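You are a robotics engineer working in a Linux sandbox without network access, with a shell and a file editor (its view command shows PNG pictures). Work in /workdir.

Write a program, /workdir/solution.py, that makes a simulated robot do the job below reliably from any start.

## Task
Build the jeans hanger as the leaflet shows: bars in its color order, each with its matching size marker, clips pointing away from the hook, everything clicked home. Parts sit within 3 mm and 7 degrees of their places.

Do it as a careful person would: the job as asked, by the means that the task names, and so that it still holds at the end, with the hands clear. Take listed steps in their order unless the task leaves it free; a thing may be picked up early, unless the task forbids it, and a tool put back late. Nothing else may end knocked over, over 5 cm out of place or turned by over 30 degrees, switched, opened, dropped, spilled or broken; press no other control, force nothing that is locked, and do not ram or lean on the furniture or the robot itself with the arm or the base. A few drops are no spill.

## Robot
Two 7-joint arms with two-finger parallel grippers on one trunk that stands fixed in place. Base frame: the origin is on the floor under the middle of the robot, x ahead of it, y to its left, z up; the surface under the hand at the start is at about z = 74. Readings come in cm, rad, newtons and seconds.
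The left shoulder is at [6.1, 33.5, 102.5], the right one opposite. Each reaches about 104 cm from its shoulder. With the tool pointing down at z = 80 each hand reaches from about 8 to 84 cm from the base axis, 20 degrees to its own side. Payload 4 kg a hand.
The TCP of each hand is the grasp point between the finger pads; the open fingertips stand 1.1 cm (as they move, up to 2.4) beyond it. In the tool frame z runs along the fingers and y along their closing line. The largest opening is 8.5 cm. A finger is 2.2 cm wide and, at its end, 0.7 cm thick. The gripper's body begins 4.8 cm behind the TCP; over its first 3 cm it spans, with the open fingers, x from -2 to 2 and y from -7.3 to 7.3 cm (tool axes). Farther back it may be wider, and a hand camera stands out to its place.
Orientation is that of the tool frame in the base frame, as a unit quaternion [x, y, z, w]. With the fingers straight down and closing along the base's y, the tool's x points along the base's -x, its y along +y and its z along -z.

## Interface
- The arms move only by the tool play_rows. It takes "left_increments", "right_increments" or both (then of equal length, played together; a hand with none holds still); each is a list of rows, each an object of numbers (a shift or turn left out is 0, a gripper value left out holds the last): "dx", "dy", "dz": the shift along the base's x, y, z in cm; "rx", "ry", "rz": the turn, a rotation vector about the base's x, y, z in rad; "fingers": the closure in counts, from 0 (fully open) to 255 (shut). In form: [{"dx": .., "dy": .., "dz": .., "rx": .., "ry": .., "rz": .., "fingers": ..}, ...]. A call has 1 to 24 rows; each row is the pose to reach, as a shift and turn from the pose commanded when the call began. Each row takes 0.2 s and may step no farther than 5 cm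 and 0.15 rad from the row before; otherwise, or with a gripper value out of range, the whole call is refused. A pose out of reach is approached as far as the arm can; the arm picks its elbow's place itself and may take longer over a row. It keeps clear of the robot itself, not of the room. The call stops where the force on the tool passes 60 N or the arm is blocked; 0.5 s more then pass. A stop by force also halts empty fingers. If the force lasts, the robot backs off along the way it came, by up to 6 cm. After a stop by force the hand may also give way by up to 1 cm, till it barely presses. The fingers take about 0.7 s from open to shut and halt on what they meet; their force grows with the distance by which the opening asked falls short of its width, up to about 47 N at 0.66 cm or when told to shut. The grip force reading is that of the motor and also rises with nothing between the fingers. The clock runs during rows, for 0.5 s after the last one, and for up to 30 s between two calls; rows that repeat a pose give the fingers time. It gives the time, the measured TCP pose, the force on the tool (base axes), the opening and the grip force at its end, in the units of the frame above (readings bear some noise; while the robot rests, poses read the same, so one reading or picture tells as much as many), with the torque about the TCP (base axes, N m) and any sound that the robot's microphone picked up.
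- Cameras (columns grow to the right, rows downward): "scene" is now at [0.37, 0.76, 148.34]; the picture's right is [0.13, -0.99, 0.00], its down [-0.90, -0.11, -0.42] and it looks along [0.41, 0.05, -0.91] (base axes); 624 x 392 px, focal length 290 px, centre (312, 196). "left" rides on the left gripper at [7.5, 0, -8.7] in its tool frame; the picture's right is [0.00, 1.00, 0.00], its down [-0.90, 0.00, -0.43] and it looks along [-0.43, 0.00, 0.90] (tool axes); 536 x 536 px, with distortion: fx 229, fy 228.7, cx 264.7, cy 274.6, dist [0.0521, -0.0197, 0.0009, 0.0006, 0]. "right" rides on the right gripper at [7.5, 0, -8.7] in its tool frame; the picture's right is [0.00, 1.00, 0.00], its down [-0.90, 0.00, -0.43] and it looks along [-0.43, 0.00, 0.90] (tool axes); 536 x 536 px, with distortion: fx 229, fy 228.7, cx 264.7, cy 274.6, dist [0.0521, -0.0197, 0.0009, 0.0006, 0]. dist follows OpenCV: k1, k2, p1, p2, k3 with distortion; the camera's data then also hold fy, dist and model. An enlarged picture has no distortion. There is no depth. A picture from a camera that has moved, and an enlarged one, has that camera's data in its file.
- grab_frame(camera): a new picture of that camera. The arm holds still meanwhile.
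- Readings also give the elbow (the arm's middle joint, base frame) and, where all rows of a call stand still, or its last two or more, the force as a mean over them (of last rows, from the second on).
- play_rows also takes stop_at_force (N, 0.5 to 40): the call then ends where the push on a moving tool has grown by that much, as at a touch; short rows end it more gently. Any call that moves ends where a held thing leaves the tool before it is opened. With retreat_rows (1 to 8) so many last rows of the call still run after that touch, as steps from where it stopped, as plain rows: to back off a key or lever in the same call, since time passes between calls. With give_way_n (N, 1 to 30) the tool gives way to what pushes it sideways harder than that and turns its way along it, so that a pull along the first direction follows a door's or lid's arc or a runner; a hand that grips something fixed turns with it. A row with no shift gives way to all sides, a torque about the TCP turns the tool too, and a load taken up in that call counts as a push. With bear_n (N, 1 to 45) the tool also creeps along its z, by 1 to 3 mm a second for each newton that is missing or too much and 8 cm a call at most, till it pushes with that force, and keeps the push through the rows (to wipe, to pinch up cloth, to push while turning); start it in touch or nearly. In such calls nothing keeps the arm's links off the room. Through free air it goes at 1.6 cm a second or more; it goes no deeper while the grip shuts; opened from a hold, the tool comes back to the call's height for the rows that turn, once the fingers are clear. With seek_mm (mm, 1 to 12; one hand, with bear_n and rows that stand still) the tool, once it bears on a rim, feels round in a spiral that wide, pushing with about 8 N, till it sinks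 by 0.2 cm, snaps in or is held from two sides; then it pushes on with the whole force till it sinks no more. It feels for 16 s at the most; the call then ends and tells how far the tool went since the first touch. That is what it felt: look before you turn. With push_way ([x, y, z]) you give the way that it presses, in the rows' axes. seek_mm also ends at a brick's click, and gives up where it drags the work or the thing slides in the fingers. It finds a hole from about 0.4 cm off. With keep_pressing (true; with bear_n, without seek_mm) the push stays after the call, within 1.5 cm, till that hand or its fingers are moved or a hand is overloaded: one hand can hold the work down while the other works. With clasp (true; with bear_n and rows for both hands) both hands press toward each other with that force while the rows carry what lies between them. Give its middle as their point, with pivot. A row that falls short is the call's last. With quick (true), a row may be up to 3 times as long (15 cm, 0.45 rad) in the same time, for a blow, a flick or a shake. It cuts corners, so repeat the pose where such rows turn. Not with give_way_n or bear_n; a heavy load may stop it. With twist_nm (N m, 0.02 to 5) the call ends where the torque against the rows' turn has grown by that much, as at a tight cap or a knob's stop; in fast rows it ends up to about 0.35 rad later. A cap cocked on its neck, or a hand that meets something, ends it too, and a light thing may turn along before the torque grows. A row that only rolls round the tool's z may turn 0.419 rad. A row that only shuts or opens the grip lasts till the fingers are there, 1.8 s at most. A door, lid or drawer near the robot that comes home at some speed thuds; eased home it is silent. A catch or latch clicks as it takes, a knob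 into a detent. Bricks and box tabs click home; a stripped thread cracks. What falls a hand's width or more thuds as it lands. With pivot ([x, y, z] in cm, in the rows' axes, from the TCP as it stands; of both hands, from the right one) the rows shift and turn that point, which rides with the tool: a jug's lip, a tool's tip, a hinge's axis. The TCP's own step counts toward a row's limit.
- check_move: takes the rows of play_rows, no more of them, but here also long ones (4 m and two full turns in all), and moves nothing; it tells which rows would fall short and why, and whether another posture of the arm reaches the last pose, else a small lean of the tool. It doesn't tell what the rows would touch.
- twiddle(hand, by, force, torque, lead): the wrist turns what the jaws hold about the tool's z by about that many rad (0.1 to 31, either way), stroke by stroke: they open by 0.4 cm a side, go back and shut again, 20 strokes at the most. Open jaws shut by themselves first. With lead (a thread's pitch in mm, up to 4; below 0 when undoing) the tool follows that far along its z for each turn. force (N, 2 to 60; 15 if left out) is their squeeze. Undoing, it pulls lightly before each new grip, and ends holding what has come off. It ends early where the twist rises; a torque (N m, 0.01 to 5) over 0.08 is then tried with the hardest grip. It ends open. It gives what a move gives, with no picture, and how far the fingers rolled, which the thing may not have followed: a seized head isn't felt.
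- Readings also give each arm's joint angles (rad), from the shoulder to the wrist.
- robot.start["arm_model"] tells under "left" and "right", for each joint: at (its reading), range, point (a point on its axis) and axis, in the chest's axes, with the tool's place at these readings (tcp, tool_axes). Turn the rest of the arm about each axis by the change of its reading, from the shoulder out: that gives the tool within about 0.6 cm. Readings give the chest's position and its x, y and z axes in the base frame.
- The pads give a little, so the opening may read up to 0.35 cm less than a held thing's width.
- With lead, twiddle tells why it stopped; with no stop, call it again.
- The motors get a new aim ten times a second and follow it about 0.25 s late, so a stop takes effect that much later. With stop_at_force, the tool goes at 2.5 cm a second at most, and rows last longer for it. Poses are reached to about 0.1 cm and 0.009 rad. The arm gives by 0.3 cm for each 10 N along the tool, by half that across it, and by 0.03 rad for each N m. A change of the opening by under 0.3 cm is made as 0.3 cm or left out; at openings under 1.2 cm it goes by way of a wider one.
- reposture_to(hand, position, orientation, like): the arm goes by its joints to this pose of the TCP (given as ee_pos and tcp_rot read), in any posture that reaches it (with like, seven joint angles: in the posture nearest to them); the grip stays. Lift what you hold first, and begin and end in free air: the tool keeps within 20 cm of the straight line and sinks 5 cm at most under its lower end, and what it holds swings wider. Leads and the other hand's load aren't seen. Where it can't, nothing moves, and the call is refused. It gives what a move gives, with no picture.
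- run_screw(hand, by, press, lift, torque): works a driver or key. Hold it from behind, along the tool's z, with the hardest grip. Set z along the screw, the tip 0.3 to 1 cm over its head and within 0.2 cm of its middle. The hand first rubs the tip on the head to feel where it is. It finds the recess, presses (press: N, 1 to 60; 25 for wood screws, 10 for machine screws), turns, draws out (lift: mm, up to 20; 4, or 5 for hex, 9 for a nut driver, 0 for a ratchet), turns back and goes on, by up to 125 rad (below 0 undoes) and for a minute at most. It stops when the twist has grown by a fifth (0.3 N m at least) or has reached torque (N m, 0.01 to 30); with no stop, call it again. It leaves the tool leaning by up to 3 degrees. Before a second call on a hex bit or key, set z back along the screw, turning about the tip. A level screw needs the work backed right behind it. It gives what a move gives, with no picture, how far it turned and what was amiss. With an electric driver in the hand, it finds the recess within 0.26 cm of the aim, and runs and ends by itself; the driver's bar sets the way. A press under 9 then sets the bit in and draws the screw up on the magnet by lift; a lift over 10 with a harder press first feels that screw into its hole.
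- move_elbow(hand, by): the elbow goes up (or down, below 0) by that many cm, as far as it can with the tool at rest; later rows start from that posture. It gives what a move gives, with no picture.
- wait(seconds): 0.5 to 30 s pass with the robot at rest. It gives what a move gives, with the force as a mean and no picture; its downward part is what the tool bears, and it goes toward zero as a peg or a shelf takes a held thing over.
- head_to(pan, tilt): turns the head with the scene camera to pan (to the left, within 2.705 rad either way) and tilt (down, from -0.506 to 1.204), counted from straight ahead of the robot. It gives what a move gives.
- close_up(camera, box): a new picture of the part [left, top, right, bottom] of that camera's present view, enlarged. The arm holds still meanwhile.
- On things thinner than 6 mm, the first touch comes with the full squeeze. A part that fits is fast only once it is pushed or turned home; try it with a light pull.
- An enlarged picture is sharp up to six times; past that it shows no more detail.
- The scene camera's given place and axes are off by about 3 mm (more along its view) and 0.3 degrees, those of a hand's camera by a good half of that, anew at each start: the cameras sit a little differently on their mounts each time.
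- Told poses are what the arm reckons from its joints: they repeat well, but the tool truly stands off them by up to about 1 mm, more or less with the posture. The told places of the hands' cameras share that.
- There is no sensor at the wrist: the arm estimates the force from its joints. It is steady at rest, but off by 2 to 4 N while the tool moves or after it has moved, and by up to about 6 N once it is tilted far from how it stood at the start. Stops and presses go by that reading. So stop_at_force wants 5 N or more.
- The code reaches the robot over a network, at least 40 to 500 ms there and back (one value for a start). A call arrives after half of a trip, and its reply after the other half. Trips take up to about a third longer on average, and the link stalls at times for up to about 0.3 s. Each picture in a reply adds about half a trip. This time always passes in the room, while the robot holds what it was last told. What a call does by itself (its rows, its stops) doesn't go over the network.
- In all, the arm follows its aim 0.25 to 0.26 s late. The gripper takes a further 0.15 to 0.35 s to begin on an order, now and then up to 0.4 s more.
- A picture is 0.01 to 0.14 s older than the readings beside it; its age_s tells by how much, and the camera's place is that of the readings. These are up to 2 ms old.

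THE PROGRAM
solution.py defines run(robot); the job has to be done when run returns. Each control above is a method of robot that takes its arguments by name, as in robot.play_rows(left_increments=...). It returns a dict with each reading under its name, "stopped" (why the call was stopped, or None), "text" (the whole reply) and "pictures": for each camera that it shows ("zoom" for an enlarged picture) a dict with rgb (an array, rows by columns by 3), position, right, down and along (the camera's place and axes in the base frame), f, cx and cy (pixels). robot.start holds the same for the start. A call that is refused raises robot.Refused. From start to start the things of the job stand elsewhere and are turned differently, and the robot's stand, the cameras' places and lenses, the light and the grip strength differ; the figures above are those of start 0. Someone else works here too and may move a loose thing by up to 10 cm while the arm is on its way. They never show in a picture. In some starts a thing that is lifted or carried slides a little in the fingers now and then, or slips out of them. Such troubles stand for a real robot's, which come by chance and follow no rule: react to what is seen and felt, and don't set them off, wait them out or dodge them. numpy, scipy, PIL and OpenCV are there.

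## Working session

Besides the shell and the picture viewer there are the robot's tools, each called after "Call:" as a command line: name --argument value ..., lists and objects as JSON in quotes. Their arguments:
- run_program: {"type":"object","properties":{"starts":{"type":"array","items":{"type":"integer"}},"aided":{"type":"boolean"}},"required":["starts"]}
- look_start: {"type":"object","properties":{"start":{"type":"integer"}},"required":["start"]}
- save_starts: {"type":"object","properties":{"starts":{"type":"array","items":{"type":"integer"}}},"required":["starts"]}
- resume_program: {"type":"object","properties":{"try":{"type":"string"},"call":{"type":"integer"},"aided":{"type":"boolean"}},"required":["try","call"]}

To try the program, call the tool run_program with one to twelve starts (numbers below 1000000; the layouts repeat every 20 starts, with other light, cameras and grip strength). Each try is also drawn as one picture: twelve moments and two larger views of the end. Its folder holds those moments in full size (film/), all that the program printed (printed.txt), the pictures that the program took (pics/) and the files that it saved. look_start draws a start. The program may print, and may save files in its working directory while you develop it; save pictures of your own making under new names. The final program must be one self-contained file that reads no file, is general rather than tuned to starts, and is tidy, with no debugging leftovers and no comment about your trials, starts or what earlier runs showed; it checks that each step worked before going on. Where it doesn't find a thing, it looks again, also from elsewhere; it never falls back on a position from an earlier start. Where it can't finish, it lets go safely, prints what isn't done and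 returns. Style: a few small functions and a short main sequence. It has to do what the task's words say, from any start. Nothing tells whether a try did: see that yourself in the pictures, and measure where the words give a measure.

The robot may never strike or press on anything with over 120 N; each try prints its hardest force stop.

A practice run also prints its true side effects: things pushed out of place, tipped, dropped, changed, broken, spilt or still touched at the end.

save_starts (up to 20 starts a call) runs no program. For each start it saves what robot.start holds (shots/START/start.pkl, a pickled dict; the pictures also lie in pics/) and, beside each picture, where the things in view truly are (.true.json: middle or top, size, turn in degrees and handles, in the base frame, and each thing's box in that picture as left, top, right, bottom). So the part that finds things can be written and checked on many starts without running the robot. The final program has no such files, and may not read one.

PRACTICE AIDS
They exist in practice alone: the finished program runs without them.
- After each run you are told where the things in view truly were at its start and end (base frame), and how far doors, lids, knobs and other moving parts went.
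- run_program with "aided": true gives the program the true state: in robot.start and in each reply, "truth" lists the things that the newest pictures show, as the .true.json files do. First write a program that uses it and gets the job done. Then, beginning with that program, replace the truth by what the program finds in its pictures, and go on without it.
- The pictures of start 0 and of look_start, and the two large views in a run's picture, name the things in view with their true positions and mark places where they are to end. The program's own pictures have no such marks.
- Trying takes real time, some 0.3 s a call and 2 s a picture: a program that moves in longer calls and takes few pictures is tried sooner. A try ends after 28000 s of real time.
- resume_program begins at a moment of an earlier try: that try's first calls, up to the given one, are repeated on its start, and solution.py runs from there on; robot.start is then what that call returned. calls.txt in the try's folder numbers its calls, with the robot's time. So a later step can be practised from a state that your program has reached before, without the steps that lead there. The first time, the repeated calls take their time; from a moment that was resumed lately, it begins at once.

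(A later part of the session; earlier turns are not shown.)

Call:
run_program --starts '[0,1,7]' --aided true

```text
start 0: the program ran to its end; ended at 651 s after 424 calls; force stops 1, the hardest at 65 N; side effects: none; picture: runs/015_start0/film.png
truly, at the start (base frame, cm): hanger frame middle [45.1, 4.4, 75.4], turned -90.0 degrees; hanger hook middle [34.5, 26.1, 75.7], turned -90.0 degrees; pink hanger bar middle [45.1, 39.5, 75.3], turned -90.0 degrees; teal hanger bar middle [45.1, 48.5, 75.3], turned -90.0 degrees; yellow hanger bar middle [45.1, 35.0, 75.3], turned -90.0 degrees; purple hanger bar middle [45.1, 44.0, 75.3], turned -90.0 degrees; hanger clip middle [38.8, -21.4, 75.8], turned -84.0 degrees; hanger clip middle [44.7, -21.4, 75.8], turned -98.0 degrees; hanger clip middle [53.0, -18.0, 75.6], turned -13.0 degrees; hanger clip middle [63.7, -24.9, 75.3], turned 38.0 degrees; hanger clip middle [38.4, -30.4, 75.8], turned -98.0 degrees; hanger clip middle [47.6, -29.7, 75.6], turned 92.0 degrees; hanger clip middle [51.1, -37.6, 75.0], turned 153.0 degrees; hanger clip middle [59.9, -31.7, 75.6], turned 3.0 degrees; pink size marker middle [30.2, -17.4, 75.7], turned -37.0 degrees; teal size marker middle [34.4, -37.6, 75.0], turned -18.0 degrees
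truly, at the end (base frame, cm): hanger frame middle [45.2, 4.5, 75.4], turned -91.0 degrees; hanger hook middle [45.2, 23.9, 76.1], turned -91.0 degrees; pink hanger bar middle [45.2, 11.7, 76.1], turned -91.0 degrees; teal hanger bar middle [45.2, 4.2, 76.1], turned -91.0 degrees; yellow hanger bar middle [45.1, -3.3, 76.1], turned -91.0 degrees; purple hanger bar middle [45.0, -10.8, 76.1], turned -91.0 degrees; hanger clip middle [36.7, 2.6, 76.2], turned -90.0 degrees; hanger clip middle [36.7, 10.1, 76.2], turned -90.0 degrees; hanger clip middle [53.1, -18.0, 75.6], turned -13.0 degrees; hanger clip middle [63.8, -24.9, 75.3], turned 39.0 degrees; hanger clip middle [38.3, -30.0, 75.8], turned -90.0 degrees; hanger clip middle [47.6, -29.7, 75.6], turned 92.0 degrees; hanger clip middle [51.1, -37.6, 75.0], turned 153.0 degrees; hanger clip middle [59.9, -31.7, 75.6], turned 3.0 degrees; pink size marker middle [30.3, -17.4, 75.7], turned -37.0 degrees; teal size marker middle [34.4, -37.6, 75.0], turned -18.0 degrees
57s] look black clip 1.38 [ 38.3  -28.4   74.53   0.     0.   -90.45] err [-0.01 -0.1  -0.07] yaw -0 tilt 0/0
[363 557s]   check_move: right hand would fall short: row 2, 3, 4, 5, 6, 7 (row 2: the arm would meet the other arm; short by 8.8 cm and 0.175 rad; another posture of the arm reaches the last pos
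[364 557s] TAKE black clip left stage cost 0.2 w 5.8 o 7.0 -12 -12 [ 38.   -30.1   77.03] [ 38.05 -30.    77.17]
[375 577s]   check_move: right hand would fall short: row 2, 3, 4, 5, 6, 7 (row 2: the arm would meet the other arm; short by 8.7 cm and 0.157 rad; another posture of the arm reaches the last pos
[378 579s] look black clip 1.40 [ 38.3  -28.38  74.49   0.     0.   -90.51] err [-0.02 -0.08 -0.11] yaw -1 tilt 0/0
[379 579s]   check_move: right hand would fall short: row 2, 3, 4, 5, 6, 7 (row 2: the arm would meet the other arm; short by 8.9 cm and 0.175 rad; another posture of the arm reaches the last pos
[380 579s] TAKE black clip left stage cost 0.2 w 5.8 o 7.0 -12 -12 [ 37.99 -30.08  77.34] [ 38.05 -30.    77.52]
[391 599s]   check_move: right hand would fall short: row 2, 3, 4, 5, 6, 7 (row 2: the arm would meet the other arm; short by 8.6 cm and 0.175 rad; another posture of the arm reaches the last pos
[394 601s] look black clip 1.41 [ 38.36 -28.4   74.49   0.     0.   -91.15] err [ 0.02 -0.1  -0.11] yaw -0 tilt 0/0
[395 601s]   check_move: right hand would fall short: row 2, 3, 4, 5, 6, 7 (row 2: the arm would meet the other arm; short by 8.9 cm and 0.175 rad; another posture of the arm reaches the last pos
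[396 601s] TAKE black clip left stage cost 0.2 w 5.8 o 7.0 -12 -12 [ 38.03 -30.09  77.35] [ 38.05 -30.    77.52]
[407 621s]   check_move: right hand would fall short: row 2, 3, 4, 5, 6, 7 (row 2: the arm would meet the other arm; short by 8.6 cm and 0.175 rad; another posture of the arm reaches the last pos
[410 624s] look black clip 1.39 [ 38.33 -28.44  74.52  -0.     0.   -90.38] err [ 0.02 -0.04 -0.08] yaw -0 tilt 0/0
[411 624s]   check_move: right hand would fall short: row 2, 3, 4, 5, 6, 7 (row 2: the arm would meet the other arm; short by 8.8 cm and 0.175 rad; another posture of the arm reaches the last pos
[412 624s] TAKE black clip left stage cost 0.2 w 5.8 o 7.0 -12 -12 [ 38.03 -30.14  77.02] [ 38.05 -30.    77.17]
Not finished: a black clip couldn't be fitted. Still loose: black clip, black clip, black clip, black clip, black clip, black clip, pink marker, teal marker, yellow marker, purple marker.
[424 650s] real 685 s cpu 110

start 1: the program ran to its end; ended at 529 s after 388 calls; force stops 0; side effects: none; picture: runs/015_start1/film.png
truly, at the start (base frame, cm): hanger frame middle [50.5, 4.8, 75.4], turned -90.0 degrees; hanger hook middle [40.1, 26.6, 75.7], turned -90.0 degrees; pink hanger bar middle [50.8, 39.9, 75.3], turned -90.0 degrees; teal hanger bar middle [50.9, 48.9, 75.3], turned -90.0 degrees; yellow hanger bar middle [50.8, 35.4, 75.3], turned -90.0 degrees; purple hanger bar middle [50.8, 44.4, 75.3], turned -90.0 degrees; hanger clip middle [42.8, -19.9, 75.6], turned 102.0 degrees; hanger clip middle [49.9, -21.0, 75.8], turned -98.0 degrees; hanger clip middle [55.1, -23.0, 75.6], turned 96.0 degrees; hanger clip middle [61.6, -19.7, 75.6], turned 31.0 degrees; hanger clip middle [43.6, -29.9, 75.8],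 turned -98.0 degrees; hanger clip middle [49.2, -30.5, 75.6], turned 81.0 degrees; hanger clip middle [54.0, -36.9, 75.4], turned -70.0 degrees; hanger clip middle [63.0, -32.9, 75.6], turned 109.0 degrees; pink size marker middle [32.6, -21.6, 75.4], turned 115.0 degrees; teal size marker middle [44.3, -36.4, 75.4], turned -121.0 degrees
truly, at the end (base frame, cm): hanger frame middle [49.9, 5.2, 75.4], turned -90.0 degrees; hanger hook middle [49.9, 24.5, 76.2], turned -90.0 degrees; pink hanger bar middle [50.0, 12.3, 76.1], turned -90.0 degrees; teal hanger bar middle [49.9, 4.8, 76.1], turned -90.0 degrees; yellow hanger bar middle [49.9, -2.7, 76.1], turned -90.0 degrees; purple hanger bar middle [49.8, -10.2, 76.1], turned -90.0 degrees; hanger clip middle [42.9, -19.9, 75.6], turned 102.0 degrees; hanger clip middle [41.5, 10.7, 76.2], turned -90.0 degrees; hanger clip middle [55.1, -23.0, 75.6], turned 96.0 degrees; hanger clip middle [61.6, -19.8, 75.6], turned 31.0 degrees; hanger clip middle [43.4, -28.3, 75.8], turned -60.0 degrees; hanger clip middle [49.2, -30.5, 75.6], turned 81.0 degrees; hanger clip middle [54.0, -36.9, 75.4], turned -70.0 degrees; hanger clip middle [63.1, -33.0, 75.6], turned 109.0 degrees; pink size marker middle [32.6, -21.6, 75.4], turned 114.0 degrees; teal size marker middle [44.3, -36.4, 75.4], turned -122.0 degrees
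here; it
[326 449s] look black clip 1.63 [ 42.46 -26.86  74.7    0.     0.   -59.88] err [-0.09 -0.03  0.1 ] yaw 0 tilt 0/0
[327 449s]   check_move: right hand would fall short: row 3, 4, 5, 6, 7 (row 3: the arm would meet the other arm; short by 5.4 cm and 0.0 rad; another posture of the arm reaches the last pose)
[328 449s] TAKE black clip left stage cost 0.0 w 2.0 o 3.2 20 20 [ 42.34 -26.66  77.85] [ 42.36 -26.66  77.91]
[339 465s]   check_move: right hand would fall short: row 3, 4, 5, 6, 7 (row 3: the arm would meet the other arm; short by 4.5 cm and 0.0 rad; no clear posture reaches the last pose from here; it
[342 467s] look black clip 1.63 [ 42.59 -26.81  74.65   0.    -0.   -60.51] err [0.03 0.01 0.05] yaw -1 tilt 0/0
[343 467s]   check_move: right hand would fall short: row 3, 4, 5, 6, 7 (row 3: the arm would meet the other arm; short by 5.5 cm and 0.0 rad; another posture of the arm reaches the last pose)
[344 467s] TAKE black clip left stage cost 0.0 w 2.0 o 3.2 20 20 [ 42.47 -26.61  77.8 ] [ 42.36 -26.66  77.91]
[355 484s]   check_move: right hand would fall short: row 3, 4, 5, 6, 7 (row 3: the arm would meet the other arm; short by 4.5 cm and 0.0 rad; no clear posture reaches the last pose from here; it
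[358 486s] look black clip 1.62 [ 42.6  -26.85  74.69   0.     0.   -60.94] err [-0.08 -0.03  0.09] yaw 0 tilt 0/0
[359 486s]   check_move: right hand would fall short: row 3, 4, 5, 6, 7 (row 3: the arm would meet the other arm; short by 5.4 cm and 0.0 rad; another posture of the arm reaches the last pose)
[360 486s] TAKE black clip left stage cost 0.0 w 2.0 o 3.2 20 20 [ 42.48 -26.64  77.85] [ 42.36 -26.66  77.91]
[371 502s]   check_move: right hand would fall short: row 3, 4, 5, 6, 7 (row 3: the arm would meet the other arm; short by 4.5 cm and 0.0 rad; no clear posture reaches the last pose from here; it
[374 505s] look black clip 1.63 [ 42.47 -26.85  74.72  -0.     0.   -59.8 ] err [-0.07 -0.02  0.12] yaw 0 tilt 0/0
[375 505s]   check_move: right hand would fall short: row 3, 4, 5, 6, 7 (row 3: the arm would meet the other arm; short by 5.4 cm and 0.0 rad; another posture of the arm reaches the last pose)
[376 505s] TAKE black clip left stage cost 0.0 w 2.0 o 3.2 20 20 [ 42.35 -26.65  77.87] [ 42.36 -26.66  77.91]
Not finished: a black clip couldn't be fitted. Still loose: black clip, black clip, black clip, black clip, black clip, black clip, black clip, pink marker, teal marker, yellow marker, purple marker.
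[388 529s] real 627 s cpu 85

start 7: the program ran to its end; ended at 1106 s after 712 calls; force stops 1, the hardest at 84 N; side effects: none; picture: runs/015_start7/film.png
truly, at the start (base frame, cm): hanger frame middle [50.1, -0.6, 75.4], turned -90.0 degrees; hanger hook middle [39.5, 21.1, 75.7], turned -90.0 degrees; pink hanger bar middle [50.1, 34.5, 75.3], turned -90.0 degrees; teal hanger bar middle [50.1, 43.5, 75.3], turned -90.0 degrees; yellow hanger bar middle [50.1, 30.0, 75.3], turned -90.0 degrees; purple hanger bar middle [50.1, 39.0, 75.3], turned -90.0 degrees; hanger clip middle [34.6, -26.2, 75.6], turned -137.0 degrees; hanger clip middle [50.8, -24.5, 75.6], turned 71.0 degrees; hanger clip middle [56.3, -26.4, 75.8], turned -87.0 degrees; hanger clip middle [63.7, -29.4, 75.6], turned 88.0 degrees; hanger clip middle [43.4, -35.4, 75.8], turned -98.0 degrees; hanger clip middle [52.9, -34.4, 75.6], turned -90.0 degrees; hanger clip middle [58.2, -34.1, 75.6], turned -89.0 degrees; hanger clip middle [64.7, -39.1, 75.6], turned -74.0 degrees; pink size marker middle [32.3, -8.1, 75.4], turned 34.0 degrees; teal size marker middle [40.7, -40.9, 75.7], turned -179.0 degrees
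truly, at the end (base frame, cm): hanger frame middle [50.2, -1.4, 75.4], turned -92.0 degrees; hanger hook middle [50.8, 17.9, 76.2], turned -92.0 degrees; pink hanger bar middle [50.4, 5.7, 76.1], turned -92.0 degrees; teal hanger bar middle [50.2, -1.7, 76.1], turned -92.0 degrees; yellow hanger bar middle [49.9, -9.2, 76.1], turned -92.0 degrees; purple hanger bar middle [49.6, -16.7, 76.1], turned -92.0 degrees; hanger clip middle [58.9, 3.7, 76.2], turned -92.0 degrees; hanger clip middle [41.0, -18.1, 76.2], turned -92.0 degrees; hanger clip middle [41.9, 4.4, 76.2], turned -92.0 degrees; hanger clip middle [41.3, -10.6, 76.2], turned -93.0 degrees; hanger clip middle [41.6, -3.1, 76.2], turned -92.0 degrees; hanger clip middle [58.3, -11.3, 76.2], turned -91.0 degrees; hanger clip middle [58.6, -3.8, 76.2], turned -91.0 degrees; hanger clip middle [58.0, -18.8, 76.2], turned -93.0 degrees; pink size marker middle [50.4, 5.7, 76.1], turned -92.0 degrees; teal size marker middle [50.2, -1.7, 76.1], turned -92.0 degrees
3 o 3.5 0 0 [ 31.83 -15.36  77.54] [49.71 -9.31 78.69]
[680 1060s]   sight held 0.96 [ 0.01  0.05  0.02 -1.38  0.    0.04]  | frame 0.88 [-0.03  0.04 -0.08  0.19 -0.13 -0.03]
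[680 1060s]   bar 0.98 [ 0.02  0.01  0.02  0.01  0.   -0.02]
[687 1066s]     settled 5 [ 0.04  0.01 -0.02] [-0.01 -0.01  0.  ]
[688 1067s]     right {'stop_at_force': 6} z 80.32 f -1 gap 2.28 right joints allow a turn about the tool's z of: [3.316, -4.363] / stops so far: 1, the hardest at 84 N / stopped in row 5 (right hand): the force on the tool changed by as much as was asked; the commanded pose now lies on the row's line, as far along as the t
[688 1067s]    touched left 1.71 off [-0.04  0.03] turn [-0.05 -0.18 -0.03] f -1
[689 1071s]     right {'bear_n': 20, 'push_way': [0, 0, -1], 'seek_mm': 2.5} z 78.57 f -2 gap 2.28 right joints allow a turn about the tool's z of: [3.316, -4.538] / the right tool went since the first touch: [-0.08, 0.0, -1.76] / heard: snap / stops so far: 1, the hardest at 84 N / stopped in row 1 (right hand): it sank and bears again, or is held from two
[689 1071s]    sought left -0.04 off [-0.12  0.04] turn [-0.06 -0.99  0.08] f -2
[691 1074s] SEATED yellow marker True
[694 1077s] look purple marker 1.78 [ 44.31 -41.07  74.23   0.47 -19.32  72.53] 
[695 1077s] TAKE purple marker right seat cost 1.2 w 2.3 o 3.5 0 0 [ 44.   -42.16  77.44] [ 49.45 -16.77  78.44]
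[704 1090s]   sight held 0.99 [ 0.03 -0.07  0.08 -2.04 -0.07 -0.01]  | frame 0.95 [-0.03  0.02 -0.09  0.09 -0.09  0.05]
[704 1090s]   bar 0.99 [ 0.01  0.01  0.01 -0.    0.   -0.03]
[708 1094s]     right {'stop_at_force': 6} z 80.04 f -2 gap 2.28 right joints allow a turn about the tool's z of: [3.665, -4.363] / stops so far: 1, the hardest at 84 N / stopped in row 5 (right hand): the force on the tool changed by as much as was asked; the commanded pose now lies on the row's line, as far along as the t
[708 1094s]    touched left 1.76 off [0.02 0.03] turn [-0.02  0.03 -0.07] f -2
[709 1098s]     right {'bear_n': 20, 'push_way': [0, 0, -1], 'seek_mm': 2.5} z 78.22 f -0 gap 2.28 right joints allow a turn about the tool's z of: [3.665, -4.363] / the right tool went since the first touch: [-0.11, -0.01, -1.81] / heard: snap / stops so far: 1, the hardest at 84 N / stopped in row 1 (right hand): it sank and bears again, or is held from t
[709 1098s]    sought left -0.06 off [-0.08  0.05] turn [-0.28 -1.34  0.04] f -0
[711 1101s] SEATED purple marker True
The hanger is built.
[712 1106s] real 1384 s cpu 165
```

```bash
cd /workdir; cat > dev/log.sh <<'EOF'
#!/bin/bash
# tidy a try's log
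sed -E -e 's/(left|right) joints allow a turn about the tool.s z of: \[[^]]*\] \/ //' -e 's/stops so far: [0-9]+(, the hardest at [0-9]+ N)? \/ //' -e 's/stopped in row ([0-9]+) \((left|right) hand\): /r\1 /' -e 's/the force on the tool changed by as much.*/touch/' -e "s/'push_way': \[0, 0, -1\],? ?//" -e 's/the (left|right) tool went since the first touch:/went/' -e 's/ +/ /g' /workdir/runs/$1/printed.txt
EOF
chmod +x dev/log.sh; dev/log.sh 015_start7 | grep -v 'touch$' | cut -c1-170 | head -135
```

```text
[6 11s] frame 0.97 [ 50.96 -1.26 75.15 0.34 -0.13 -90.28] err [ 0.85 -0.66 0.55] yaw -0 tilt 0/0
[16 26s] left calibrate 1.0 [-0.1 -0.17 0.07]
[19 29s] frame 0.90 [ 50.1 -0.65 74.67 -0.05 -0.01 -89.96] err [-0. -0.05 0.07] yaw 0 tilt 0/0
[28 51s] right calibrate 1.0 [-0.18 0.08 -0.14]
[31 53s] frame 0.96 [ 50.16 -0.68 74.61 0.06 -0.01 -89.91] err [ 0.06 -0.08 0.01] yaw 0 tilt 0/0
[34 65s] frame 0.97 [ 50.95 -1.26 75.15 0.33 -0.12 -90.27] err [ 0.85 -0.65 0.55] yaw -0 tilt 0/0
[38 65s] frame 0.98 [ 50.19 -0.68 74.6 0.09 -0.03 -89.93] err [ 0.09 -0.08 -0. ] yaw 0 tilt 0/0
[56 65s] search black hook 0.34 [56.59 53.11 75.69] 0.46
[57 65s] surveyed level 74.64 missing []
[61 105s] look black hook 1.51 [ 39.56 16.94 74.59 0. 0. -91.46] err [ 0.03 -0.16 0.04] yaw -1 tilt 0/0
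[62 105s] TAKE black hook right seat cost 0.1 w 2.2 o 3.4 0 0 [39.56 16.94 78.44] [50.17 14.57 78.89]
[71 117s] sight held 0.83 [ 0.11 -0.02 -0.05 -0.03 -0.69 -0.12] err [-0.01 -0.21 -0.11] yaw -0 tilt 1/1 | frame 0.91 [ 0.05 -0.09 0.01 0.16 -0.2 -0.03]
[78 123s] settled 5 [ 0.02 -0.03 -0.12] [-0.01 0. 0. ]
[79 126s] touched left 0.17 off [-0.03 -0. ] turn [-0.16 -0.13 0.49] f -1
[80 128s] right {'bear_n': 30, } z 78.92 f 29 gap 2.21 heard: snap
[80 128s] pressed left 0.03 off [ 0.03 -0.01] turn [-0.16 0.19 0.16] f 29
[82 132s] SEATED black hook True
[83 132s] check_move: left hand would fall short: row 5, 6, 7 (row 5: the arm would meet the other arm; short by 17.8 cm and 0.0 rad; no clear posture reaches the last po
Looking again: there is no way to take a pink bar.
[87 139s] frame 0.97 [ 50.2 -0.65 74.6 0.11 -0.03 -89.9 ] err [ 0.1 -0.05 -0. ] yaw 0 tilt 0/0
[107 173s] look pink bar 1.66 [50.17 34.46 74.63 -0. -0. 90.06] err [ 0.07 -0.04 0.03] yaw 0 tilt 0/0
[108 173s] TAKE pink bar left seat cost 0.0 w 1.2 o 2.4 0 0 [53.37 34.46 77.51] [53.39 6.51 78.32]
[113 180s] left {} z 82.53 f -1 gap 0.00 r3 the held thing left the tool; the commanded pose is now the measured one
Looking again: the pink bar slipped out of the fingers.
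[118 189s] frame 0.97 [ 50.21 -0.65 74.6 0.11 -0.03 -89.9 ] err [ 0.1 -0.05 -0. ] yaw 0 tilt 0/0
[138 224s] look pink bar 1.70 [50.49 34.38 74.66 -0. 0. 90.12] err [ 0.09 -0.12 0.06] yaw 0 tilt 0/0
[139 224s] TAKE pink bar left seat cost 0.0 w 1.2 o 2.4 0 0 [53.69 34.39 77.54] [53.39 6.51 78.32]
[148 235s] sight held 0.86 [-0.06 -0.07 -0.14 -0.93 -0.05 -0.12] err [ 0.14 -0.07 -0.09] yaw 0 tilt 1/0 | frame 0.98 [ 0.03 -0.07 0.01 -0.11 0.08 -0.03]
[155 241s] settled 5 [-0.02 -0.07 -0.03] [0. 0. 0.]
[156 243s] touched left 0.01 off [ 0.04 -0.03] turn [-0.03 -0.47 -0.07] f 2
[157 246s] left {'bear_n': 30, } z 78.30 f 30 gap 1.20 heard: snap
[157 246s] pressed left -0.09 off [0.1 0.03] turn [-0.15 -0.24 -0.07] f 30
[159 249s] SEATED pink bar True
[162 252s] look teal bar 1.74 [50.15 43.42 74.59 -0. 0. 90.06] err [ 0.05 -0.08 -0.01] yaw 0 tilt 0/0
[163 252s] TAKE teal bar left seat cost 0.0 w 1.2 o 2.4 0 0 [53.35 43.43 77.47] [53.34 -1.02 78.32]
[172 264s] sight held 0.88 [-0.07 -0.09 -0.04 -0.55 -0.07 -0.27] err [ 0.07 -0.11 -0.09] yaw -0 tilt 1/0 | frame 0.88 [-0.01 -0.09 0.05 -0.14 0.08 0.05]
[179 271s] settled 5 [ 0.01 0.01 -0.01] [-0. 0.01 0. ]
[180 273s] touched left -0.01 off [0.04 0.03] turn [ 0.1 -0.23 -0.22] f 2
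[181 275s] pressed left -0.04 off [ 0.09 -0.02] turn [-0.13 -0.12 -0.22] f 29
[182 277s] left {'bear_n': 45, } z 78.04 f 45 gap 1.20 heard: snap
[182 277s] pressed left -0.29 off [ 0.1 -0.01] turn [-0.13 -0.12 -0.22] f 45
[184 281s] SEATED teal bar True
[187 284s] look yellow bar 1.66 [50.11 29.92 74.66 0. 0. 90.01] err [ 0.01 -0.08 0.06] yaw 0 tilt 0/0
[188 284s] TAKE yellow bar left seat cost 0.0 w 1.2 o 2.4 0 0 [53.31 29.92 77.54] [53.27 -8.51 78.32]
[197 296s] sight held 0.93 [-0.02 -0.08 -0.05 -0.41 0.18 -0.01] err [ 0.16 -0.09 -0.09] yaw -0 tilt 0/2 | frame 0.94 [-0.07 -0.05 0.02 0. 0.02 -0.12]
[203 301s] settled 5 [ 0.01 0.01 -0.03] [ 0. -0. -0.]
[204 303s] touched left 0.05 off [0.03 0. ] turn [-0.21 0.05 -0.11] f 2
[205 306s] left {'bear_n': 30, } z 78.29 f 30 gap 1.20 heard: snap
[205 306s] pressed left -0.09 off [0.06 0.03] turn [-0.32 -0.06 -0.11] f 30
[207 309s] SEATED yellow bar True
[210 313s] look purple bar 1.72 [50.18 38.89 74.64 -0. -0. 90.12] err [ 0.08 -0.11 0.04] yaw 0 tilt 0/0
[211 313s] TAKE purple bar left seat cost 0.0 w 1.2 o 2.4 0 0 [53.38 38.9 77.52] [ 53.2 -15.95 78.32]
[220 326s] sight held 0.87 [-0.07 -0.08 -0. -0.69 -0.03 -0.27] err [ 0.17 -0.08 -0.06] yaw -0 tilt 1/0 | frame 0.98 [-0.01 -0.04 0.03 -0.02 -0.01 -0.12]
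[227 332s] settled 5 [-0.07 0.03 -0. ] [ 0.01 -0. 0. ]
[228 334s] touched left 0.25 off [0.11 0.02] turn [-0.07 0.32 -0.03] f 0
[229 337s] left {'bear_n': 30, } z 78.33 f 30 gap 1.20 heard: snap
[229 337s] pressed left -0.02 off [ 0.09 -0.05] turn [-0.19 -0.37 -0.14] f 30
[231 340s] SEATED purple bar True
[232 340s] check_move: right hand would fall short: row 5, 6, 7, 8 (row 5: the arm would meet the other arm; short by 5.8 cm and 0.017 rad; no clear posture reaches the l
[233 340s] check_move: right hand would fall short: row 5, 6, 7 (row 5: the arm would meet the other arm; short by 33.7 cm and 0.052 rad; no clear posture reaches the las
[236 345s] look black clip 1.52 [ 43.13 -36.51 74.32 2.38 -14.81 81.69] err [-0.02 0.21 0.11] yaw 180 tilt 15/0
[237 345s] check_move: right hand would fall short: row 3, 4, 6, 7, 8, 9 (row 3: the arm would meet the other arm; short by 5.5 cm and 0.0 rad; another posture of the arm
[238 345s] check_move: right hand would fall short: row 2, 3, 6, 7, 8 (row 2: the arm would meet the other arm; short by 5.4 cm and 0.0 rad; no clear posture reaches the 
[239 345s] check_move: right hand would fall short: row 5, 9, 10, 11 (row 5: the arm would meet the other arm; short by 1.1 cm and 0.0 rad; no clear posture reaches the l
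[240 345s] check_move: right hand would fall short: row 5, 6, 9, 10, 11 (row 5: the arm would meet the other arm; short by 4.0 cm and 0.0 rad; no clear posture reaches th
[241 345s] TAKE black clip left stage cost 0.1 w 2.0 o 3.2 20 20 [ 43.64 -33.81 77.87] [ 42.63 -32.11 78.55]
[253 363s] check_move: right hand would fall short: row 2, 3, 4, 5, 6, 7, 8, 9, 10 (row 2: the arm would meet the other arm; short by 0.7 cm and 0.0 rad; another posture 
[258 376s] look black clip 1.60 [ 56.12 -24.74 74.51 -0. -0. -86.83] err [-0.08 -0.04 -0.09] yaw 0 tilt 0/0
[259 376s] TAKE black clip right seat cost 2.6 w 5.8 o 6.4 0 0 [ 56.22 -26.44 77.04] [41.52 4.88 77.58]
[268 392s] sight held 0.98 [-0.02 -0.06 0.03 0.52 0.08 0.08] err [-0.13 -0.04 -0.13] yaw -0 tilt 0/0 | frame 0.92 [-0.06 -0.16 -0.03 0.06 -0.2 -0.13]
[268 392s] bar 0.92 [-0.01 0.03 0. -0.01 -0. 0.02]
[273 398s] touched left 1.74 off [0.02 0.08] turn [-0.06 0.01 0.16] f -0
[274 401s] right {'bear_n': 20, 'seek_mm': 2.5} z 77.49 f -0 gap 5.81 went [-0.1, -0.09, -1.78] / heard: snap / r1 it sank and bears again, or is held from two sides; the
[274 401s] sought left -0.08 off [-0.1 -0. ] turn [ 0.28 -0.57 0.16] f -0
[276 404s] SEATED black clip True
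[279 408s] look black clip 1.63 [ 42.29 -32. 74.52 0. 0. -59.51] err [-0.05 -0.07 -0.08] yaw 0 tilt 0/0
[280 408s] TAKE black clip right seat cost 0.1 w 5.8 o 7.0 0 0 [ 43.15 -33.47 77.06] [41.34 -2.53 77.58]
[289 424s] sight held 0.98 [-0.02 -0.04 0.02 -0.98 0.1 0.01] err [-0.12 -0.03 -0.06] yaw -0 tilt 1/0 | frame 0.86 [ 0.08 0.03 -0.03 0.06 -0.12 0.05]
[289 424s] bar 0.95 [ 0.04 0.04 -0. -0.01 -0. 0.03]
[296 430s] settled 5 [-0. 0.09 0.04] [ 0. -0. -0.]
[297 431s] touched left 1.73 off [0.03 0.11] turn [0.11 0.04 0.07] f -3
[298 436s] right {'bear_n': 20, 'seek_mm': 2.5} z 77.56 f 1 gap 5.81 went [-0.01, -0.13, -1.64] / r1 it sank and bears again, or is held from two sides; the commanded pos
[298 436s] sought left 0.07 off [-0.01 -0.03] turn [0.91 1.07 0.42] f 1
[299 438s] right {'bear_n': 30, } z 77.38 f 30 gap 5.81 heard: snap
[299 438s] pressed left -0.11 off [-0.03 -0.05] turn [1.25 0.73 0.54] f 30
[301 442s] SEATED black clip True
[304 446s] look black clip 1.60 [ 62.27 -31.12 75.52 90. -0. 87.52] err [-0.16 -0.08 -0.08] yaw -0 tilt 90/90
[305 446s] TAKE black clip right stage cost 0.6 w 5.8 o 7.0 -12 58 [ 64.17 -29.5 77.08] [ 42.71 -32.74 77.28]
[319 472s] look black clip 1.64 [ 44.53 -32.71 74.5 0. 0. 153.13] err [ 0.01 0.05 -0.1 ] yaw 0 tilt 0/0
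[320 472s] TAKE black clip right seat cost 0.2 w 5.8 o 7.0 0 0 [ 43.01 -31.95 77.04] [ 41.35 -10.12 77.58]
[329 487s] sight held 0.98 [-0.02 -0.09 0.02 -1.27 0.5 0.25] err [-0.16 -0.05 -0.06] yaw 1 tilt 1/1 | frame 0.92 [ 0.14 -0.04 -0.07 0.03 -0.05 0.12]
[329 487s] bar 0.86 [ 0.06 0.02 0. -0.01 -0. 0.04]
[336 493s] settled 5 [ 0.04 -0. 0. ] [ 0. 0. -0.]
[337 495s] touched left 1.66 off [-0.04 0.02] turn [-0.17 -0.16 0.28] f -3
[338 513s] right {'bear_n': 20, 'seek_mm': 2.5} z 77.56 f 5 gap 5.81 went [0.08, -0.22, 0.02]
[338 513s] sought left 0.11 off [ 0.06 -0.17] turn [ 0.4 -0.28 0.63] f 5
[339 515s] right {'bear_n': 30, } z 77.35 f 31 gap 5.81 heard: snap
[339 515s] pressed left -0.10 off [ 0.04 -0.14] turn [ 0.51 -0.85 0.06] f 31
[341 518s] SEATED black clip True
[344 521s] look black clip 1.68 [ 48.99 -25.73 75.54 90. 0. 71.12] err [-0.12 -0.01 -0.06] yaw 0 tilt 90/90
[345 521s] TAKE black clip right stage cost 1.2 w 5.8 o 7.0 -24 58 [ 51.65 -24.84 77.17] [ 44.26 -28.72 77.26]
[359 548s] look black clip 1.63 [ 43.65 -30.74 74.48 0. 0. 31.97] err [ 0.09 -0.14 -0.12] yaw -0 tilt 0/0
[360 548s] TAKE black clip right seat cost 0.2 w 5.8 o 7.0 0 0 [ 45.09 -29.84 77.02] [ 41.32 -17.78 77.58]
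[369 563s] sight held 0.98 [ 0.01 -0.03 0.07 -0.91 0.08 -0.06] err [-0.18 -0.02 -0.07] yaw 0 tilt 1/0 | frame 0.95 [ 0.25 0.09 -0.08 0.05 0.01 -0.01]
[369 563s] bar 0.84 [ 0.05 0.01 0. -0.01 -0. 0.07]
[375 568s] settled 5 [-0.02 -0.02 -0.03] [ 0. -0. 0.]
[376 572s] touched left 0.16 off [-0.06 -0.03] turn [-0.03 0.13 -0.03] f 1
[377 574s] right {'bear_n': 30, } z 77.39 f 29 gap 5.81 heard: snap
[377 574s] pressed left -0.02 off [-0.06 0. ] turn [0.19 0.02 0.09] f 29
[379 577s] SEATED black clip True
[382 582s] look black clip 1.56 [ 36.82 -26.04 75.53 90. -0. -136.98] err [ 0.05 -0.02 -0.07] yaw 0 tilt 90/90
[383 582s] TAKE black clip right stage cost 0.8 w 5.8 o 7.0 -12 58 [ 34.32 -25.86 77.08] [ 39.38 -31.08 77.28]
[397 609s] look black clip 1.68 [ 41.25 -31.09 74.51 -0. 0. 151.91] err [ 0.05 0.11 -0.09] yaw -0 tilt 0/0
[398 609s] TAKE black clip right seat cost 0.2 w 5.8 o 7.0 0 0 [ 39.75 -30.29 77.05] [58.33 4.45 77.58]
[407 624s] sight held 0.99 [-0.01 -0.06 0.02 -0.93 0.16 -0.01] err [-0.11 0.06 -0.04] yaw -0 tilt 1/0 | frame 0.99 [-0.04 -0.01 0. -0.03 -0.09 0.1 ]
[407 624s] bar 0.96 [ 0.01 -0.06 -0. -0. -0. 0.02]
[412 630s] touched left 1.62 off [-0.04 -0.02] turn [-0.02 0.12 -0.09] f -1
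[413 648s] right {'bear_n': 20, 'seek_mm': 2.5} z 77.49 f 5 gap 5.81 went [0.21, -0.44, 0.0]
[413 648s] sought left 0.00 off [ 0.26 -0.43] turn [ 0.33 -0.34 -2.38] f 5
[414 651s] right {'bear_n': 30, } z 77.36 f 29 gap 5.81 heard: snap
[414 651s] pressed left -0.13 off [ 0.3 -0.44] turn [ 0.44 -0.46 -1.92] f 29
[416 654s] SEATED black clip True
[419 658s] look black clip 1.62 [ 59.33 -32.37 75.53 90. -0. -88.78] err [-0.14 0. -0.07] yaw 0 tilt 90/90
[420 658s] TAKE black clip right stage cost 0.0 w 5.8 o 7.0 0 0 [ 58.21 -34.1 76.92] [ 60.04 -29.98 77.08]
[434 683s] look black clip 1.74 [ 60.34 -27.79 75.53 90. 0. -59.22] err [ 0.08 0.13 -0.07] yaw 1 tilt 90/90
[435 683s] TAKE black clip right stage cost 1.5 w 5.8 o 7.0 -24 58 [ 59.3 -30.39 77.17] [ 59.26 -28.72 77.26]
[449 709s] look black clip 1.66 [ 58.47 -30.78 74.47 -0. -0. 29.94] err [ 0.04 -0.13 -0.13] yaw -0 tilt 0/0
[450 709s] TAKE black clip right seat cost 0.2 w 5.8 o 7.0 0 0 [ 59.94 -29.93 77.01] [58.32 -2.99 77.58]
[459 724s] sight held 0.98 [-0.02 -0.07 0.09 -0.94 0.27 0.22] err [-0.16 -0.04 -0.04] yaw 0 tilt 1/0 | frame 0.86 [ 0.29 0.2 -0.05 -0.03 -0.15 -1.96]
[459 724s] bar 0.98 [ 0.01 -0.06 0.01 -0. -0. 0. ]
[466 731s] settled 5 [ 0.05 0.04 -0.01] [-0. -0.01 0. ]
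[467 732s] touched left 1.78 off [ 0.03 -0.03] turn [-0.25 0.34 -0.11] f -1
[468 736s] right {'bear_n': 20, 'seek_mm': 2.5} z 77.40 f -1 gap 5.81 went [-0.14, -0.07, -1.77] / heard: snap / r1 it sank and bears again, or is held from two sides; th
[468 736s] sought left -0.02 off [-0.12 -0.08] turn [0.44 0.79 0.35] f -1
[470 739s] SEATED black clip True
```

View /workdir/runs/015_start7/film.png

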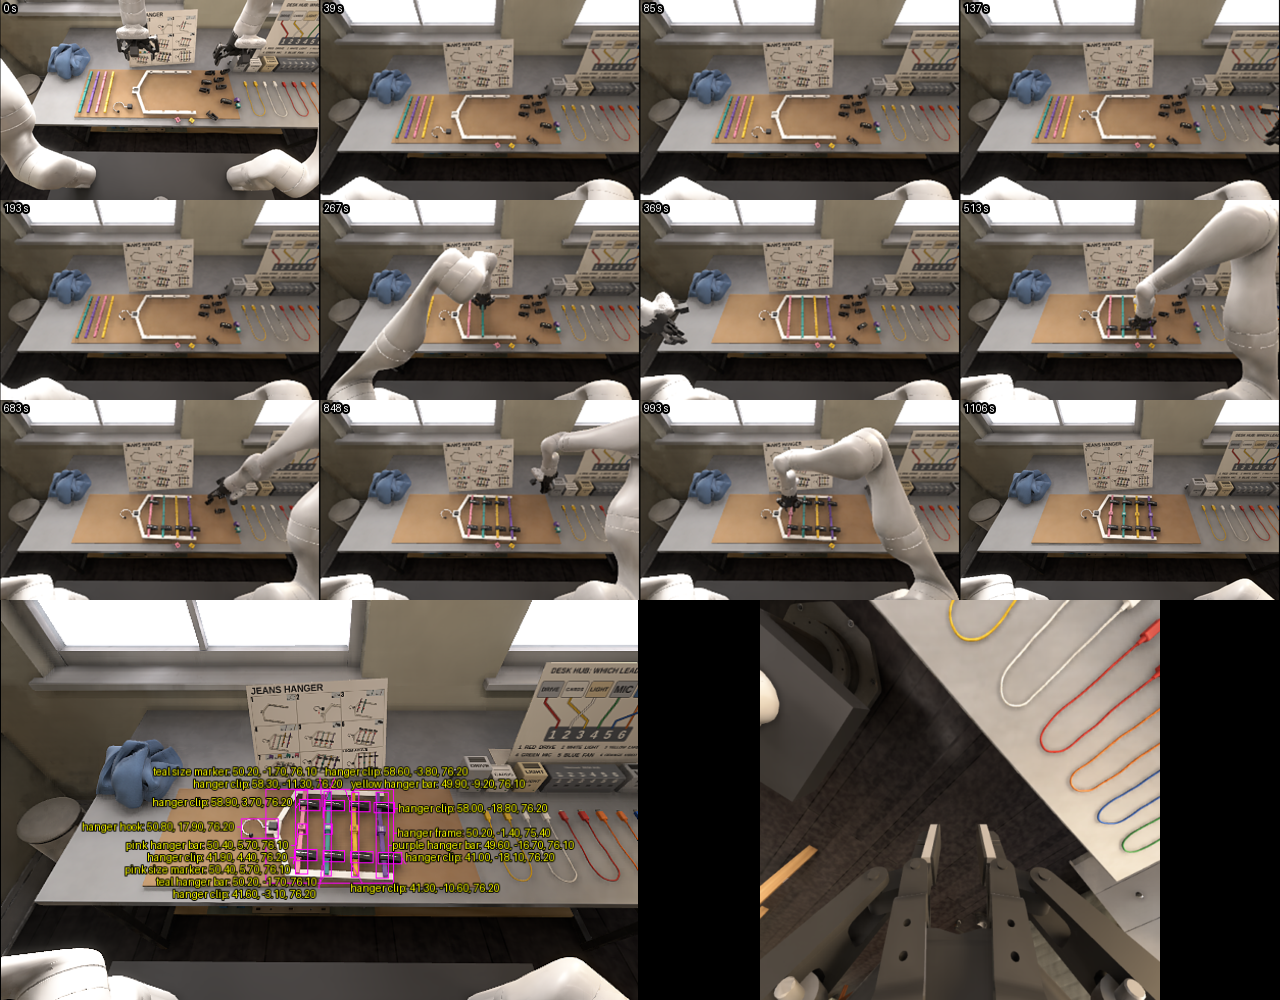

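```bash
cd /workdir; dev/log.sh 015_start7 | grep -v 'touch$' | grep -v -e 'sight held' -e ' bar 0' -e settled -e check_move| cut -c1-200 | awk -F'[[ ]' '$2>470' | head -60; echo; dev/log.sh 015_start0 | grep -v -e 'check_move' | awk -F'[[ ]' '$2<275' | grep -e '{' -e TAKE -e Looking -e touched -e push| grep -v 'touch$' | cut -c1-220; echo;  dev/log.sh 015_start1 | grep -e touched -e sought -e pressed -e pushed -e SEATED -e Look | cut -c1-150
```

```text
Looking again: there is no way to take a pink bar.
Looking again: the pink bar slipped out of the fingers.
[473 742s] look black clip 1.63 [ 54.03 -32.78 75.55 90. 0. -89.47] err [-0.16 -0.09 -0.05] yaw 1 tilt 90/90
[474 742s] TAKE black clip right stage cost 0.0 w 5.8 o 7.0 0 0 [ 52.89 -34.49 76.94] [ 53.38 -35.03 77.08]
[488 766s] look black clip 1.73 [ 55.51 -34.24 75.52 90. -0. -119.84] err [ 0.12 -0.12 -0.08] yaw 0 tilt 90/90
[489 766s] TAKE black clip right stage cost 1.4 w 5.8 o 7.0 -24 58 [ 52.73 -34.61 77.15] [ 52.6 -33.72 77.26]
[504 794s] look black clip 1.63 [ 51.74 -35.87 74.55 0. 0. 31.99] err [-0.12 -0.07 -0.05] yaw 1 tilt 0/0
[507 801s] look black clip 1.71 [ 51.89 -35.86 74.45 0. 0. 31.34] err [ 0.04 -0.07 -0.15] yaw 0 tilt 0/0
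[508 801s] TAKE black clip right seat cost 0.2 w 5.8 o 7.0 0 0 [ 53.34 -34.97 76.99] [ 58.19 -11.07 77.58]
[525 824s] touched left 1.66 off [-0.07 -0.02] turn [ 0.01 0.12 -0.08] f -2
[526 828s] right {'bear_n': 20, 'seek_mm': 2.5} z 77.47 f 1 gap 5.81 went [-0.07, -0.09, -1.59] / r1 it sank and bears again, or is held from two sides; the commanded pose is now the measured one
[526 828s] sought left 0.07 off [-0.1 -0.11] turn [0.94 1.03 0.5 ] f 1
[527 830s] right {'bear_n': 30, } z 77.30 f 30 gap 5.81 heard: snap
[527 830s] pressed left -0.10 off [-0.11 -0.09] turn [1.27 0.79 0.73] f 30
[529 834s] SEATED black clip True
[532 838s] look black clip 1.45 [ 65.42 -37.3 75.43 90. 0. -73.6 ] err [ 0.05 -0.17 -0.17] yaw 0 tilt 90/90
[533 838s] TAKE black clip right stage cost 1.4 w 2.4 o 3.6 -12 -12 [ 64.22 -37.48 77.63] [ 61.62 -34.07 77.88]
[546 862s] look black clip 1.75 [ 62.47 -35.27 75.57 90. -0. -150.85] err [ 0.11 -0.15 -0.03] yaw 0 tilt 90/90
[547 862s] TAKE black clip right stage cost 1.4 w 5.8 o 7.0 -24 58 [ 59.91 -34.15 77.2 ] [ 59.26 -33.72 77.26]
[562 891s] look black clip 1.70 [ 58.42 -35.73 74.46 -0. -0. 30.33] err [ 0.09 -0.08 -0.14] yaw 0 tilt 0/0
[563 891s] TAKE black clip right seat cost 0.2 w 5.8 o 7.0 0 0 [ 59.89 -34.88 77. ] [ 57.76 -18.71 77.58]
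[580 914s] touched left 1.76 off [ 0.03 -0.02] turn [ 0.15 -0.23 -0.1 ] f -0
[581 921s] right {'bear_n': 20, 'seek_mm': 2.5} z 77.92 f -1 gap 5.81 went [-0.29, -0.21, -1.27] / r1 it sank and bears again, or is held from two sides; the commanded pose is now the measured one
[581 921s] sought left 0.46 off [-0.25 -0.24] turn [5.55 0.45 0.27] f -1
[582 923s] pressed left 0.43 off [-0.2 -0.23] turn [5.55 0.45 0.39] f 30
[583 926s] pressed left 0.02 off [-0.04 -0.19] turn [ 5.87 -0.36 0.39] f 44
[584 928s] right {} z 76.70 f 1 gap 5.81 heard: snap / r10 the force on the tool passed its limit at 84 N (the readings are from after the stop); the commanded pose is
[585 929s] pushed left -0.76 off [ 0.1 -0.1] turn [ 3.02 0.16 -0.09] f 2
[587 932s] SEATED black clip True
[590 937s] look pink marker 1.83 [ 32.68 -7.99 74.28 -0.25 -18.9 34.51] err [ 0.09 -0.09 -0.08] yaw 1 tilt 19/19
[594 943s] look pink marker 1.90 [ 32.55 -8. 74.27 0.09 -20.74 34.47] err [-0.07 -0.12 -0.1 ] yaw 0 tilt 21/19
[596 943s] TAKE pink marker right stage cost 1.5 w 2.0 o 3.2 0 -24 [32.15 -8.29 77.45] [ 39.11 -28.33 77.85]
[609 965s] look pink marker 1.84 [ 38.48 -28.44 74.41 -0. -0. 0.5 ] err [-0.02 -0.14 -0.19] yaw 0 tilt 0/0
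[610 965s] TAKE pink marker right seat cost 0.1 w 2.3 o 3.5 0 0 [ 38.48 -28.44 77.41] [50.26 5.79 78.04]
[626 986s] touched left 1.73 off [ 0. -0.] turn [ 0.03 -0.04 0.17] f -3
[627 990s] right {'bear_n': 20, 'seek_mm': 2.5} z 77.73 f -2 gap 2.33 went [-0.18, 0.03, -1.83] / heard: snap / r1 it sank and bears again, or is held from tw
[627 990s] sought left -0.12 off [-0.18 0.04] turn [-0.34 -1.18 -0.41] f -2
[629 993s] SEATED pink marker True
[632 997s] look teal marker 1.83 [ 40.65 -40.93 74.45 0. -0. 1.21] err [-0.15 -0.03 -0.15] yaw 0 tilt 0/0
[633 997s] TAKE teal marker right stage cost 0.0 w 2.0 o 3.2 0 0 [ 40.65 -40.93 77.71] [ 40. -36.67 77.95]
[646 1017s] look teal marker 1.78 [ 40.06 -36.53 74.44 0. 0. -179.66] err [-0.04 0.07 -0.16] yaw 0 tilt 0/0
[647 1017s] TAKE teal marker right seat cost 0.1 w 2.3 o 3.5 0 0 [ 40.06 -36.53 77.44] [50. -1.76 78.04]
[664 1038s] touched left 1.66 off [-0.03 -0.01] turn [-0.03 -0.23 -0.18] f -1
[665 1041s] right {'bear_n': 20, 'seek_mm': 2.5} z 77.89 f -2 gap 2.33 went [-0.05, -0.01, -1.76] / heard: snap / r1 it sank and bears again, or is held from t
[665 1041s] sought left -0.08 off [-0.07 0.02] turn [ 0.07 -0.92 -0.18] f -2
[667 1044s] SEATED teal marker True
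[670 1047s] look yellow marker 1.86 [ 31.83 -15.36 73.89 -0. -0. 50.98] 
[671 1047s] TAKE yellow marker right seat cost 3.4 w 2.3 o 3.5 0 0 [ 31.83 -15.36 77.54] [49.71 -9.31 78.69]
[688 1067s] touched left 1.71 off [-0.04 0.03] turn [-0.05 -0.18 -0.03] f -1
[689 1071s] right {'bear_n': 20, 'seek_mm': 2.5} z 78.57 f -2 gap 2.28 went [-0.08, 0.0, -1.76] / heard: snap / r1 it sank and bears again, or is held from two
[689 1071s] sought left -0.04 off [-0.12 0.04] turn [-0.06 -0.99 0.08] f -2
[691 1074s] SEATED yellow marker True
[694 1077s] look purple marker 1.78 [ 44.31 -41.07 74.23 0.47 -19.32 72.53] 
[695 1077s] TAKE purple marker right seat cost 1.2 w 2.3 o 3.5 0 0 [ 44. -42.16 77.44] [ 49.45 -16.77 78.44]
[708 1094s] touched left 1.76 off [0.02 0.03] turn [-0.02 0.03 -0.07] f -2
[709 1098s] right {'bear_n': 20, 'seek_mm': 2.5} z 78.22 f -0 gap 2.28 went [-0.11, -0.01, -1.81] / heard: snap / r1 it sank and bears again, or is held from t
[709 1098s] sought left -0.06 off [-0.08 0.05] turn [-0.28 -1.34 0.04] f -0
[711 1101s] SEATED purple marker True
The hanger is built.
[712 1106s] real 1384 s cpu 165

[62 118s] TAKE black hook right seat cost 0.0 w 2.2 o 3.4 0 0 [34.54 21.99 78.39] [45.06 19.64 78.87]
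[79 142s] touched left 0.14 off [ 0.01 -0.03] turn [-0.04 0.21 -0.3 ] f 4
[82 148s] right {} z 78.55 f 14 gap 2.19 r8 the force on the tool passed its limit at 65 N (the readings are from after the stop); the commanded pose is now the measur
[83 149s] pushed left -0.33 off [0.19 0.23] turn [ 0.94 -0.11 -0.06] f 4
[112 200s] TAKE pink bar left seat cost 0.0 w 1.2 o 2.4 0 0 [48.36 39.65 77.48] [48.39 11.72 78.29]
[129 224s] touched left 0.02 off [ 0.04 -0.04] turn [ 0.39 -0.56 -0.07] f 2
[130 226s] left {'bear_n': 30, } z 78.24 f 29 gap 1.19 heard: snap / stops so far: 1, the hardest at 65 N
[136 234s] TAKE teal bar left seat cost 0.0 w 1.2 o 2.4 0 0 [48.34 48.65 77.49] [48.33 4.27 78.29]
[153 259s] touched left 0.19 off [-0.02 -0.01] turn [ 0.02 0.05 -0.21] f 1
[155 264s] left {'bear_n': 45, } z 78.11 f 44 gap 1.19 heard: snap / stops so far: 1, the hardest at 65 N
[161 270s] TAKE yellow bar left seat cost 0.0 w 1.2 o 2.4 0 0 [48.39 35.12 77.54] [48.26 -3.16 78.29]
[177 294s] touched left 0.10 off [ 0.06 -0.04] turn [-0.28 0.07 -0.02] f 3
[178 296s] left {'bear_n': 30, } z 78.36 f 28 gap 1.19 heard: snap / stops so far: 1, the hardest at 65 N
[184 304s] TAKE purple bar left seat cost 0.0 w 1.2 o 2.4 0 0 [48.35 44.16 77.5 ] [ 48.1 -10.69 78.29]
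[201 329s] touched left 0.31 off [-0.04 0.02] turn [ 0.13 0.27 -0.06] f 2
[203 333s] left {'bear_n': 45, } z 78.14 f 44 gap 1.19 heard: snap / stops so far: 1, the hardest at 65 N
[209 341s] TAKE black clip left seat cost 0.1 w 5.8 o 7.0 0 0 [ 44.67 -21.28 77.1 ] [36.68 10.25 77.55]
[226 365s] touched left 1.77 off [ 0.01 -0.02] turn [-0.1 -0.17 0.29] f 0
[227 369s] left {'bear_n': 20, 'seek_mm': 2.5} z 77.57 f 2 gap 5.81 went [-0.09, 0.05, -1.81] / heard: snap / r1 it sank and bears again, or is held from two s
[233 376s] TAKE black clip left seat cost 0.1 w 5.8 o 7.0 0 0 [ 38.76 -21.29 77.09] [36.65 2.72 77.55]
[250 402s] touched left 0.19 off [ 0. -0.01] turn [0.16 0.26 0.25] f 3
[251 404s] left {'bear_n': 30, } z 77.47 f 29 gap 5.81 heard: snap / stops so far: 1, the hardest at 65 N
[267 420s] TAKE black clip left stage cost 0.2 w 5.8 o 7.0 -12 -12 [ 38.11 -30.27 77.36] [ 38.05 -30. 77.52]

[78 119s] touched left 0.99 off [0.09 0.03] turn [ 0.15 0.18 -0.07] f 2
[79 124s] sought left 0.08 off [-0.14 0. ] turn [-0.26 -0.23 0.17] f 2
[80 126s] pressed left -0.05 off [-0.14 0.04] turn [-0.26 -0.39 0.25] f 30
[82 130s] SEATED black hook True
[102 152s] touched left 0.02 off [ 0.03 -0. ] turn [-0.04 0.08 -0.06] f 0
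[103 155s] pressed left -0.07 off [ 0.1 -0.06] turn [-0.04 -0.26 0.05] f 29
[104 157s] pressed left -0.47 off [ 0.16 -0.02] turn [-0.04 -0.38 -0.06] f 45
[106 160s] SEATED pink bar True
[127 184s] touched left 0.01 off [ 0.06 -0.03] turn [-0.06 -0.13 0.29] f 2
[128 186s] pressed left -0.14 off [0.04 0.01] turn [-0.06 -0.47 0.17] f 30
[130 190s] SEATED teal bar True
[151 213s] touched left 0.39 off [-0.11 0.04] turn [-0.29 0.67 -0.07] f 0
[152 230s] sought left 0.10 off [-0.08 -0.03] turn [-0.29 -0.13 -0.07] f 6
[153 232s] pressed left 0.07 off [-0.04 -0.03] turn [-0.52 -0.02 0.05] f 29
[154 234s] pressed left -0.33 off [ 0.06 -0.07] turn [-0.52 -0.13 0.16] f 45
[156 238s] SEATED yellow bar True
[177 264s] touched left 0.21 off [-0.04 0.01] turn [-0.4 0.48 -0.12] f 4
[178 266s] pressed left 0.11 off [ 0. -0.02] turn [-0.63 0.14 -0.12] f 30
[179 268s] pressed left -0.32 off [ 0.11 -0.07] turn [-0.63 -0.21 -0.01] f 44
[181 272s] SEATED purple bar True
[222 319s] touched left 1.77 off [0.06 0.04] turn [ 0.23 -0.4 0.15] f 1
[223 324s] sought left -0.11 off [-0.29 0.16] turn [ 0.23 -0.4 0.04] f 2
[225 327s] SEATED black clip True
```

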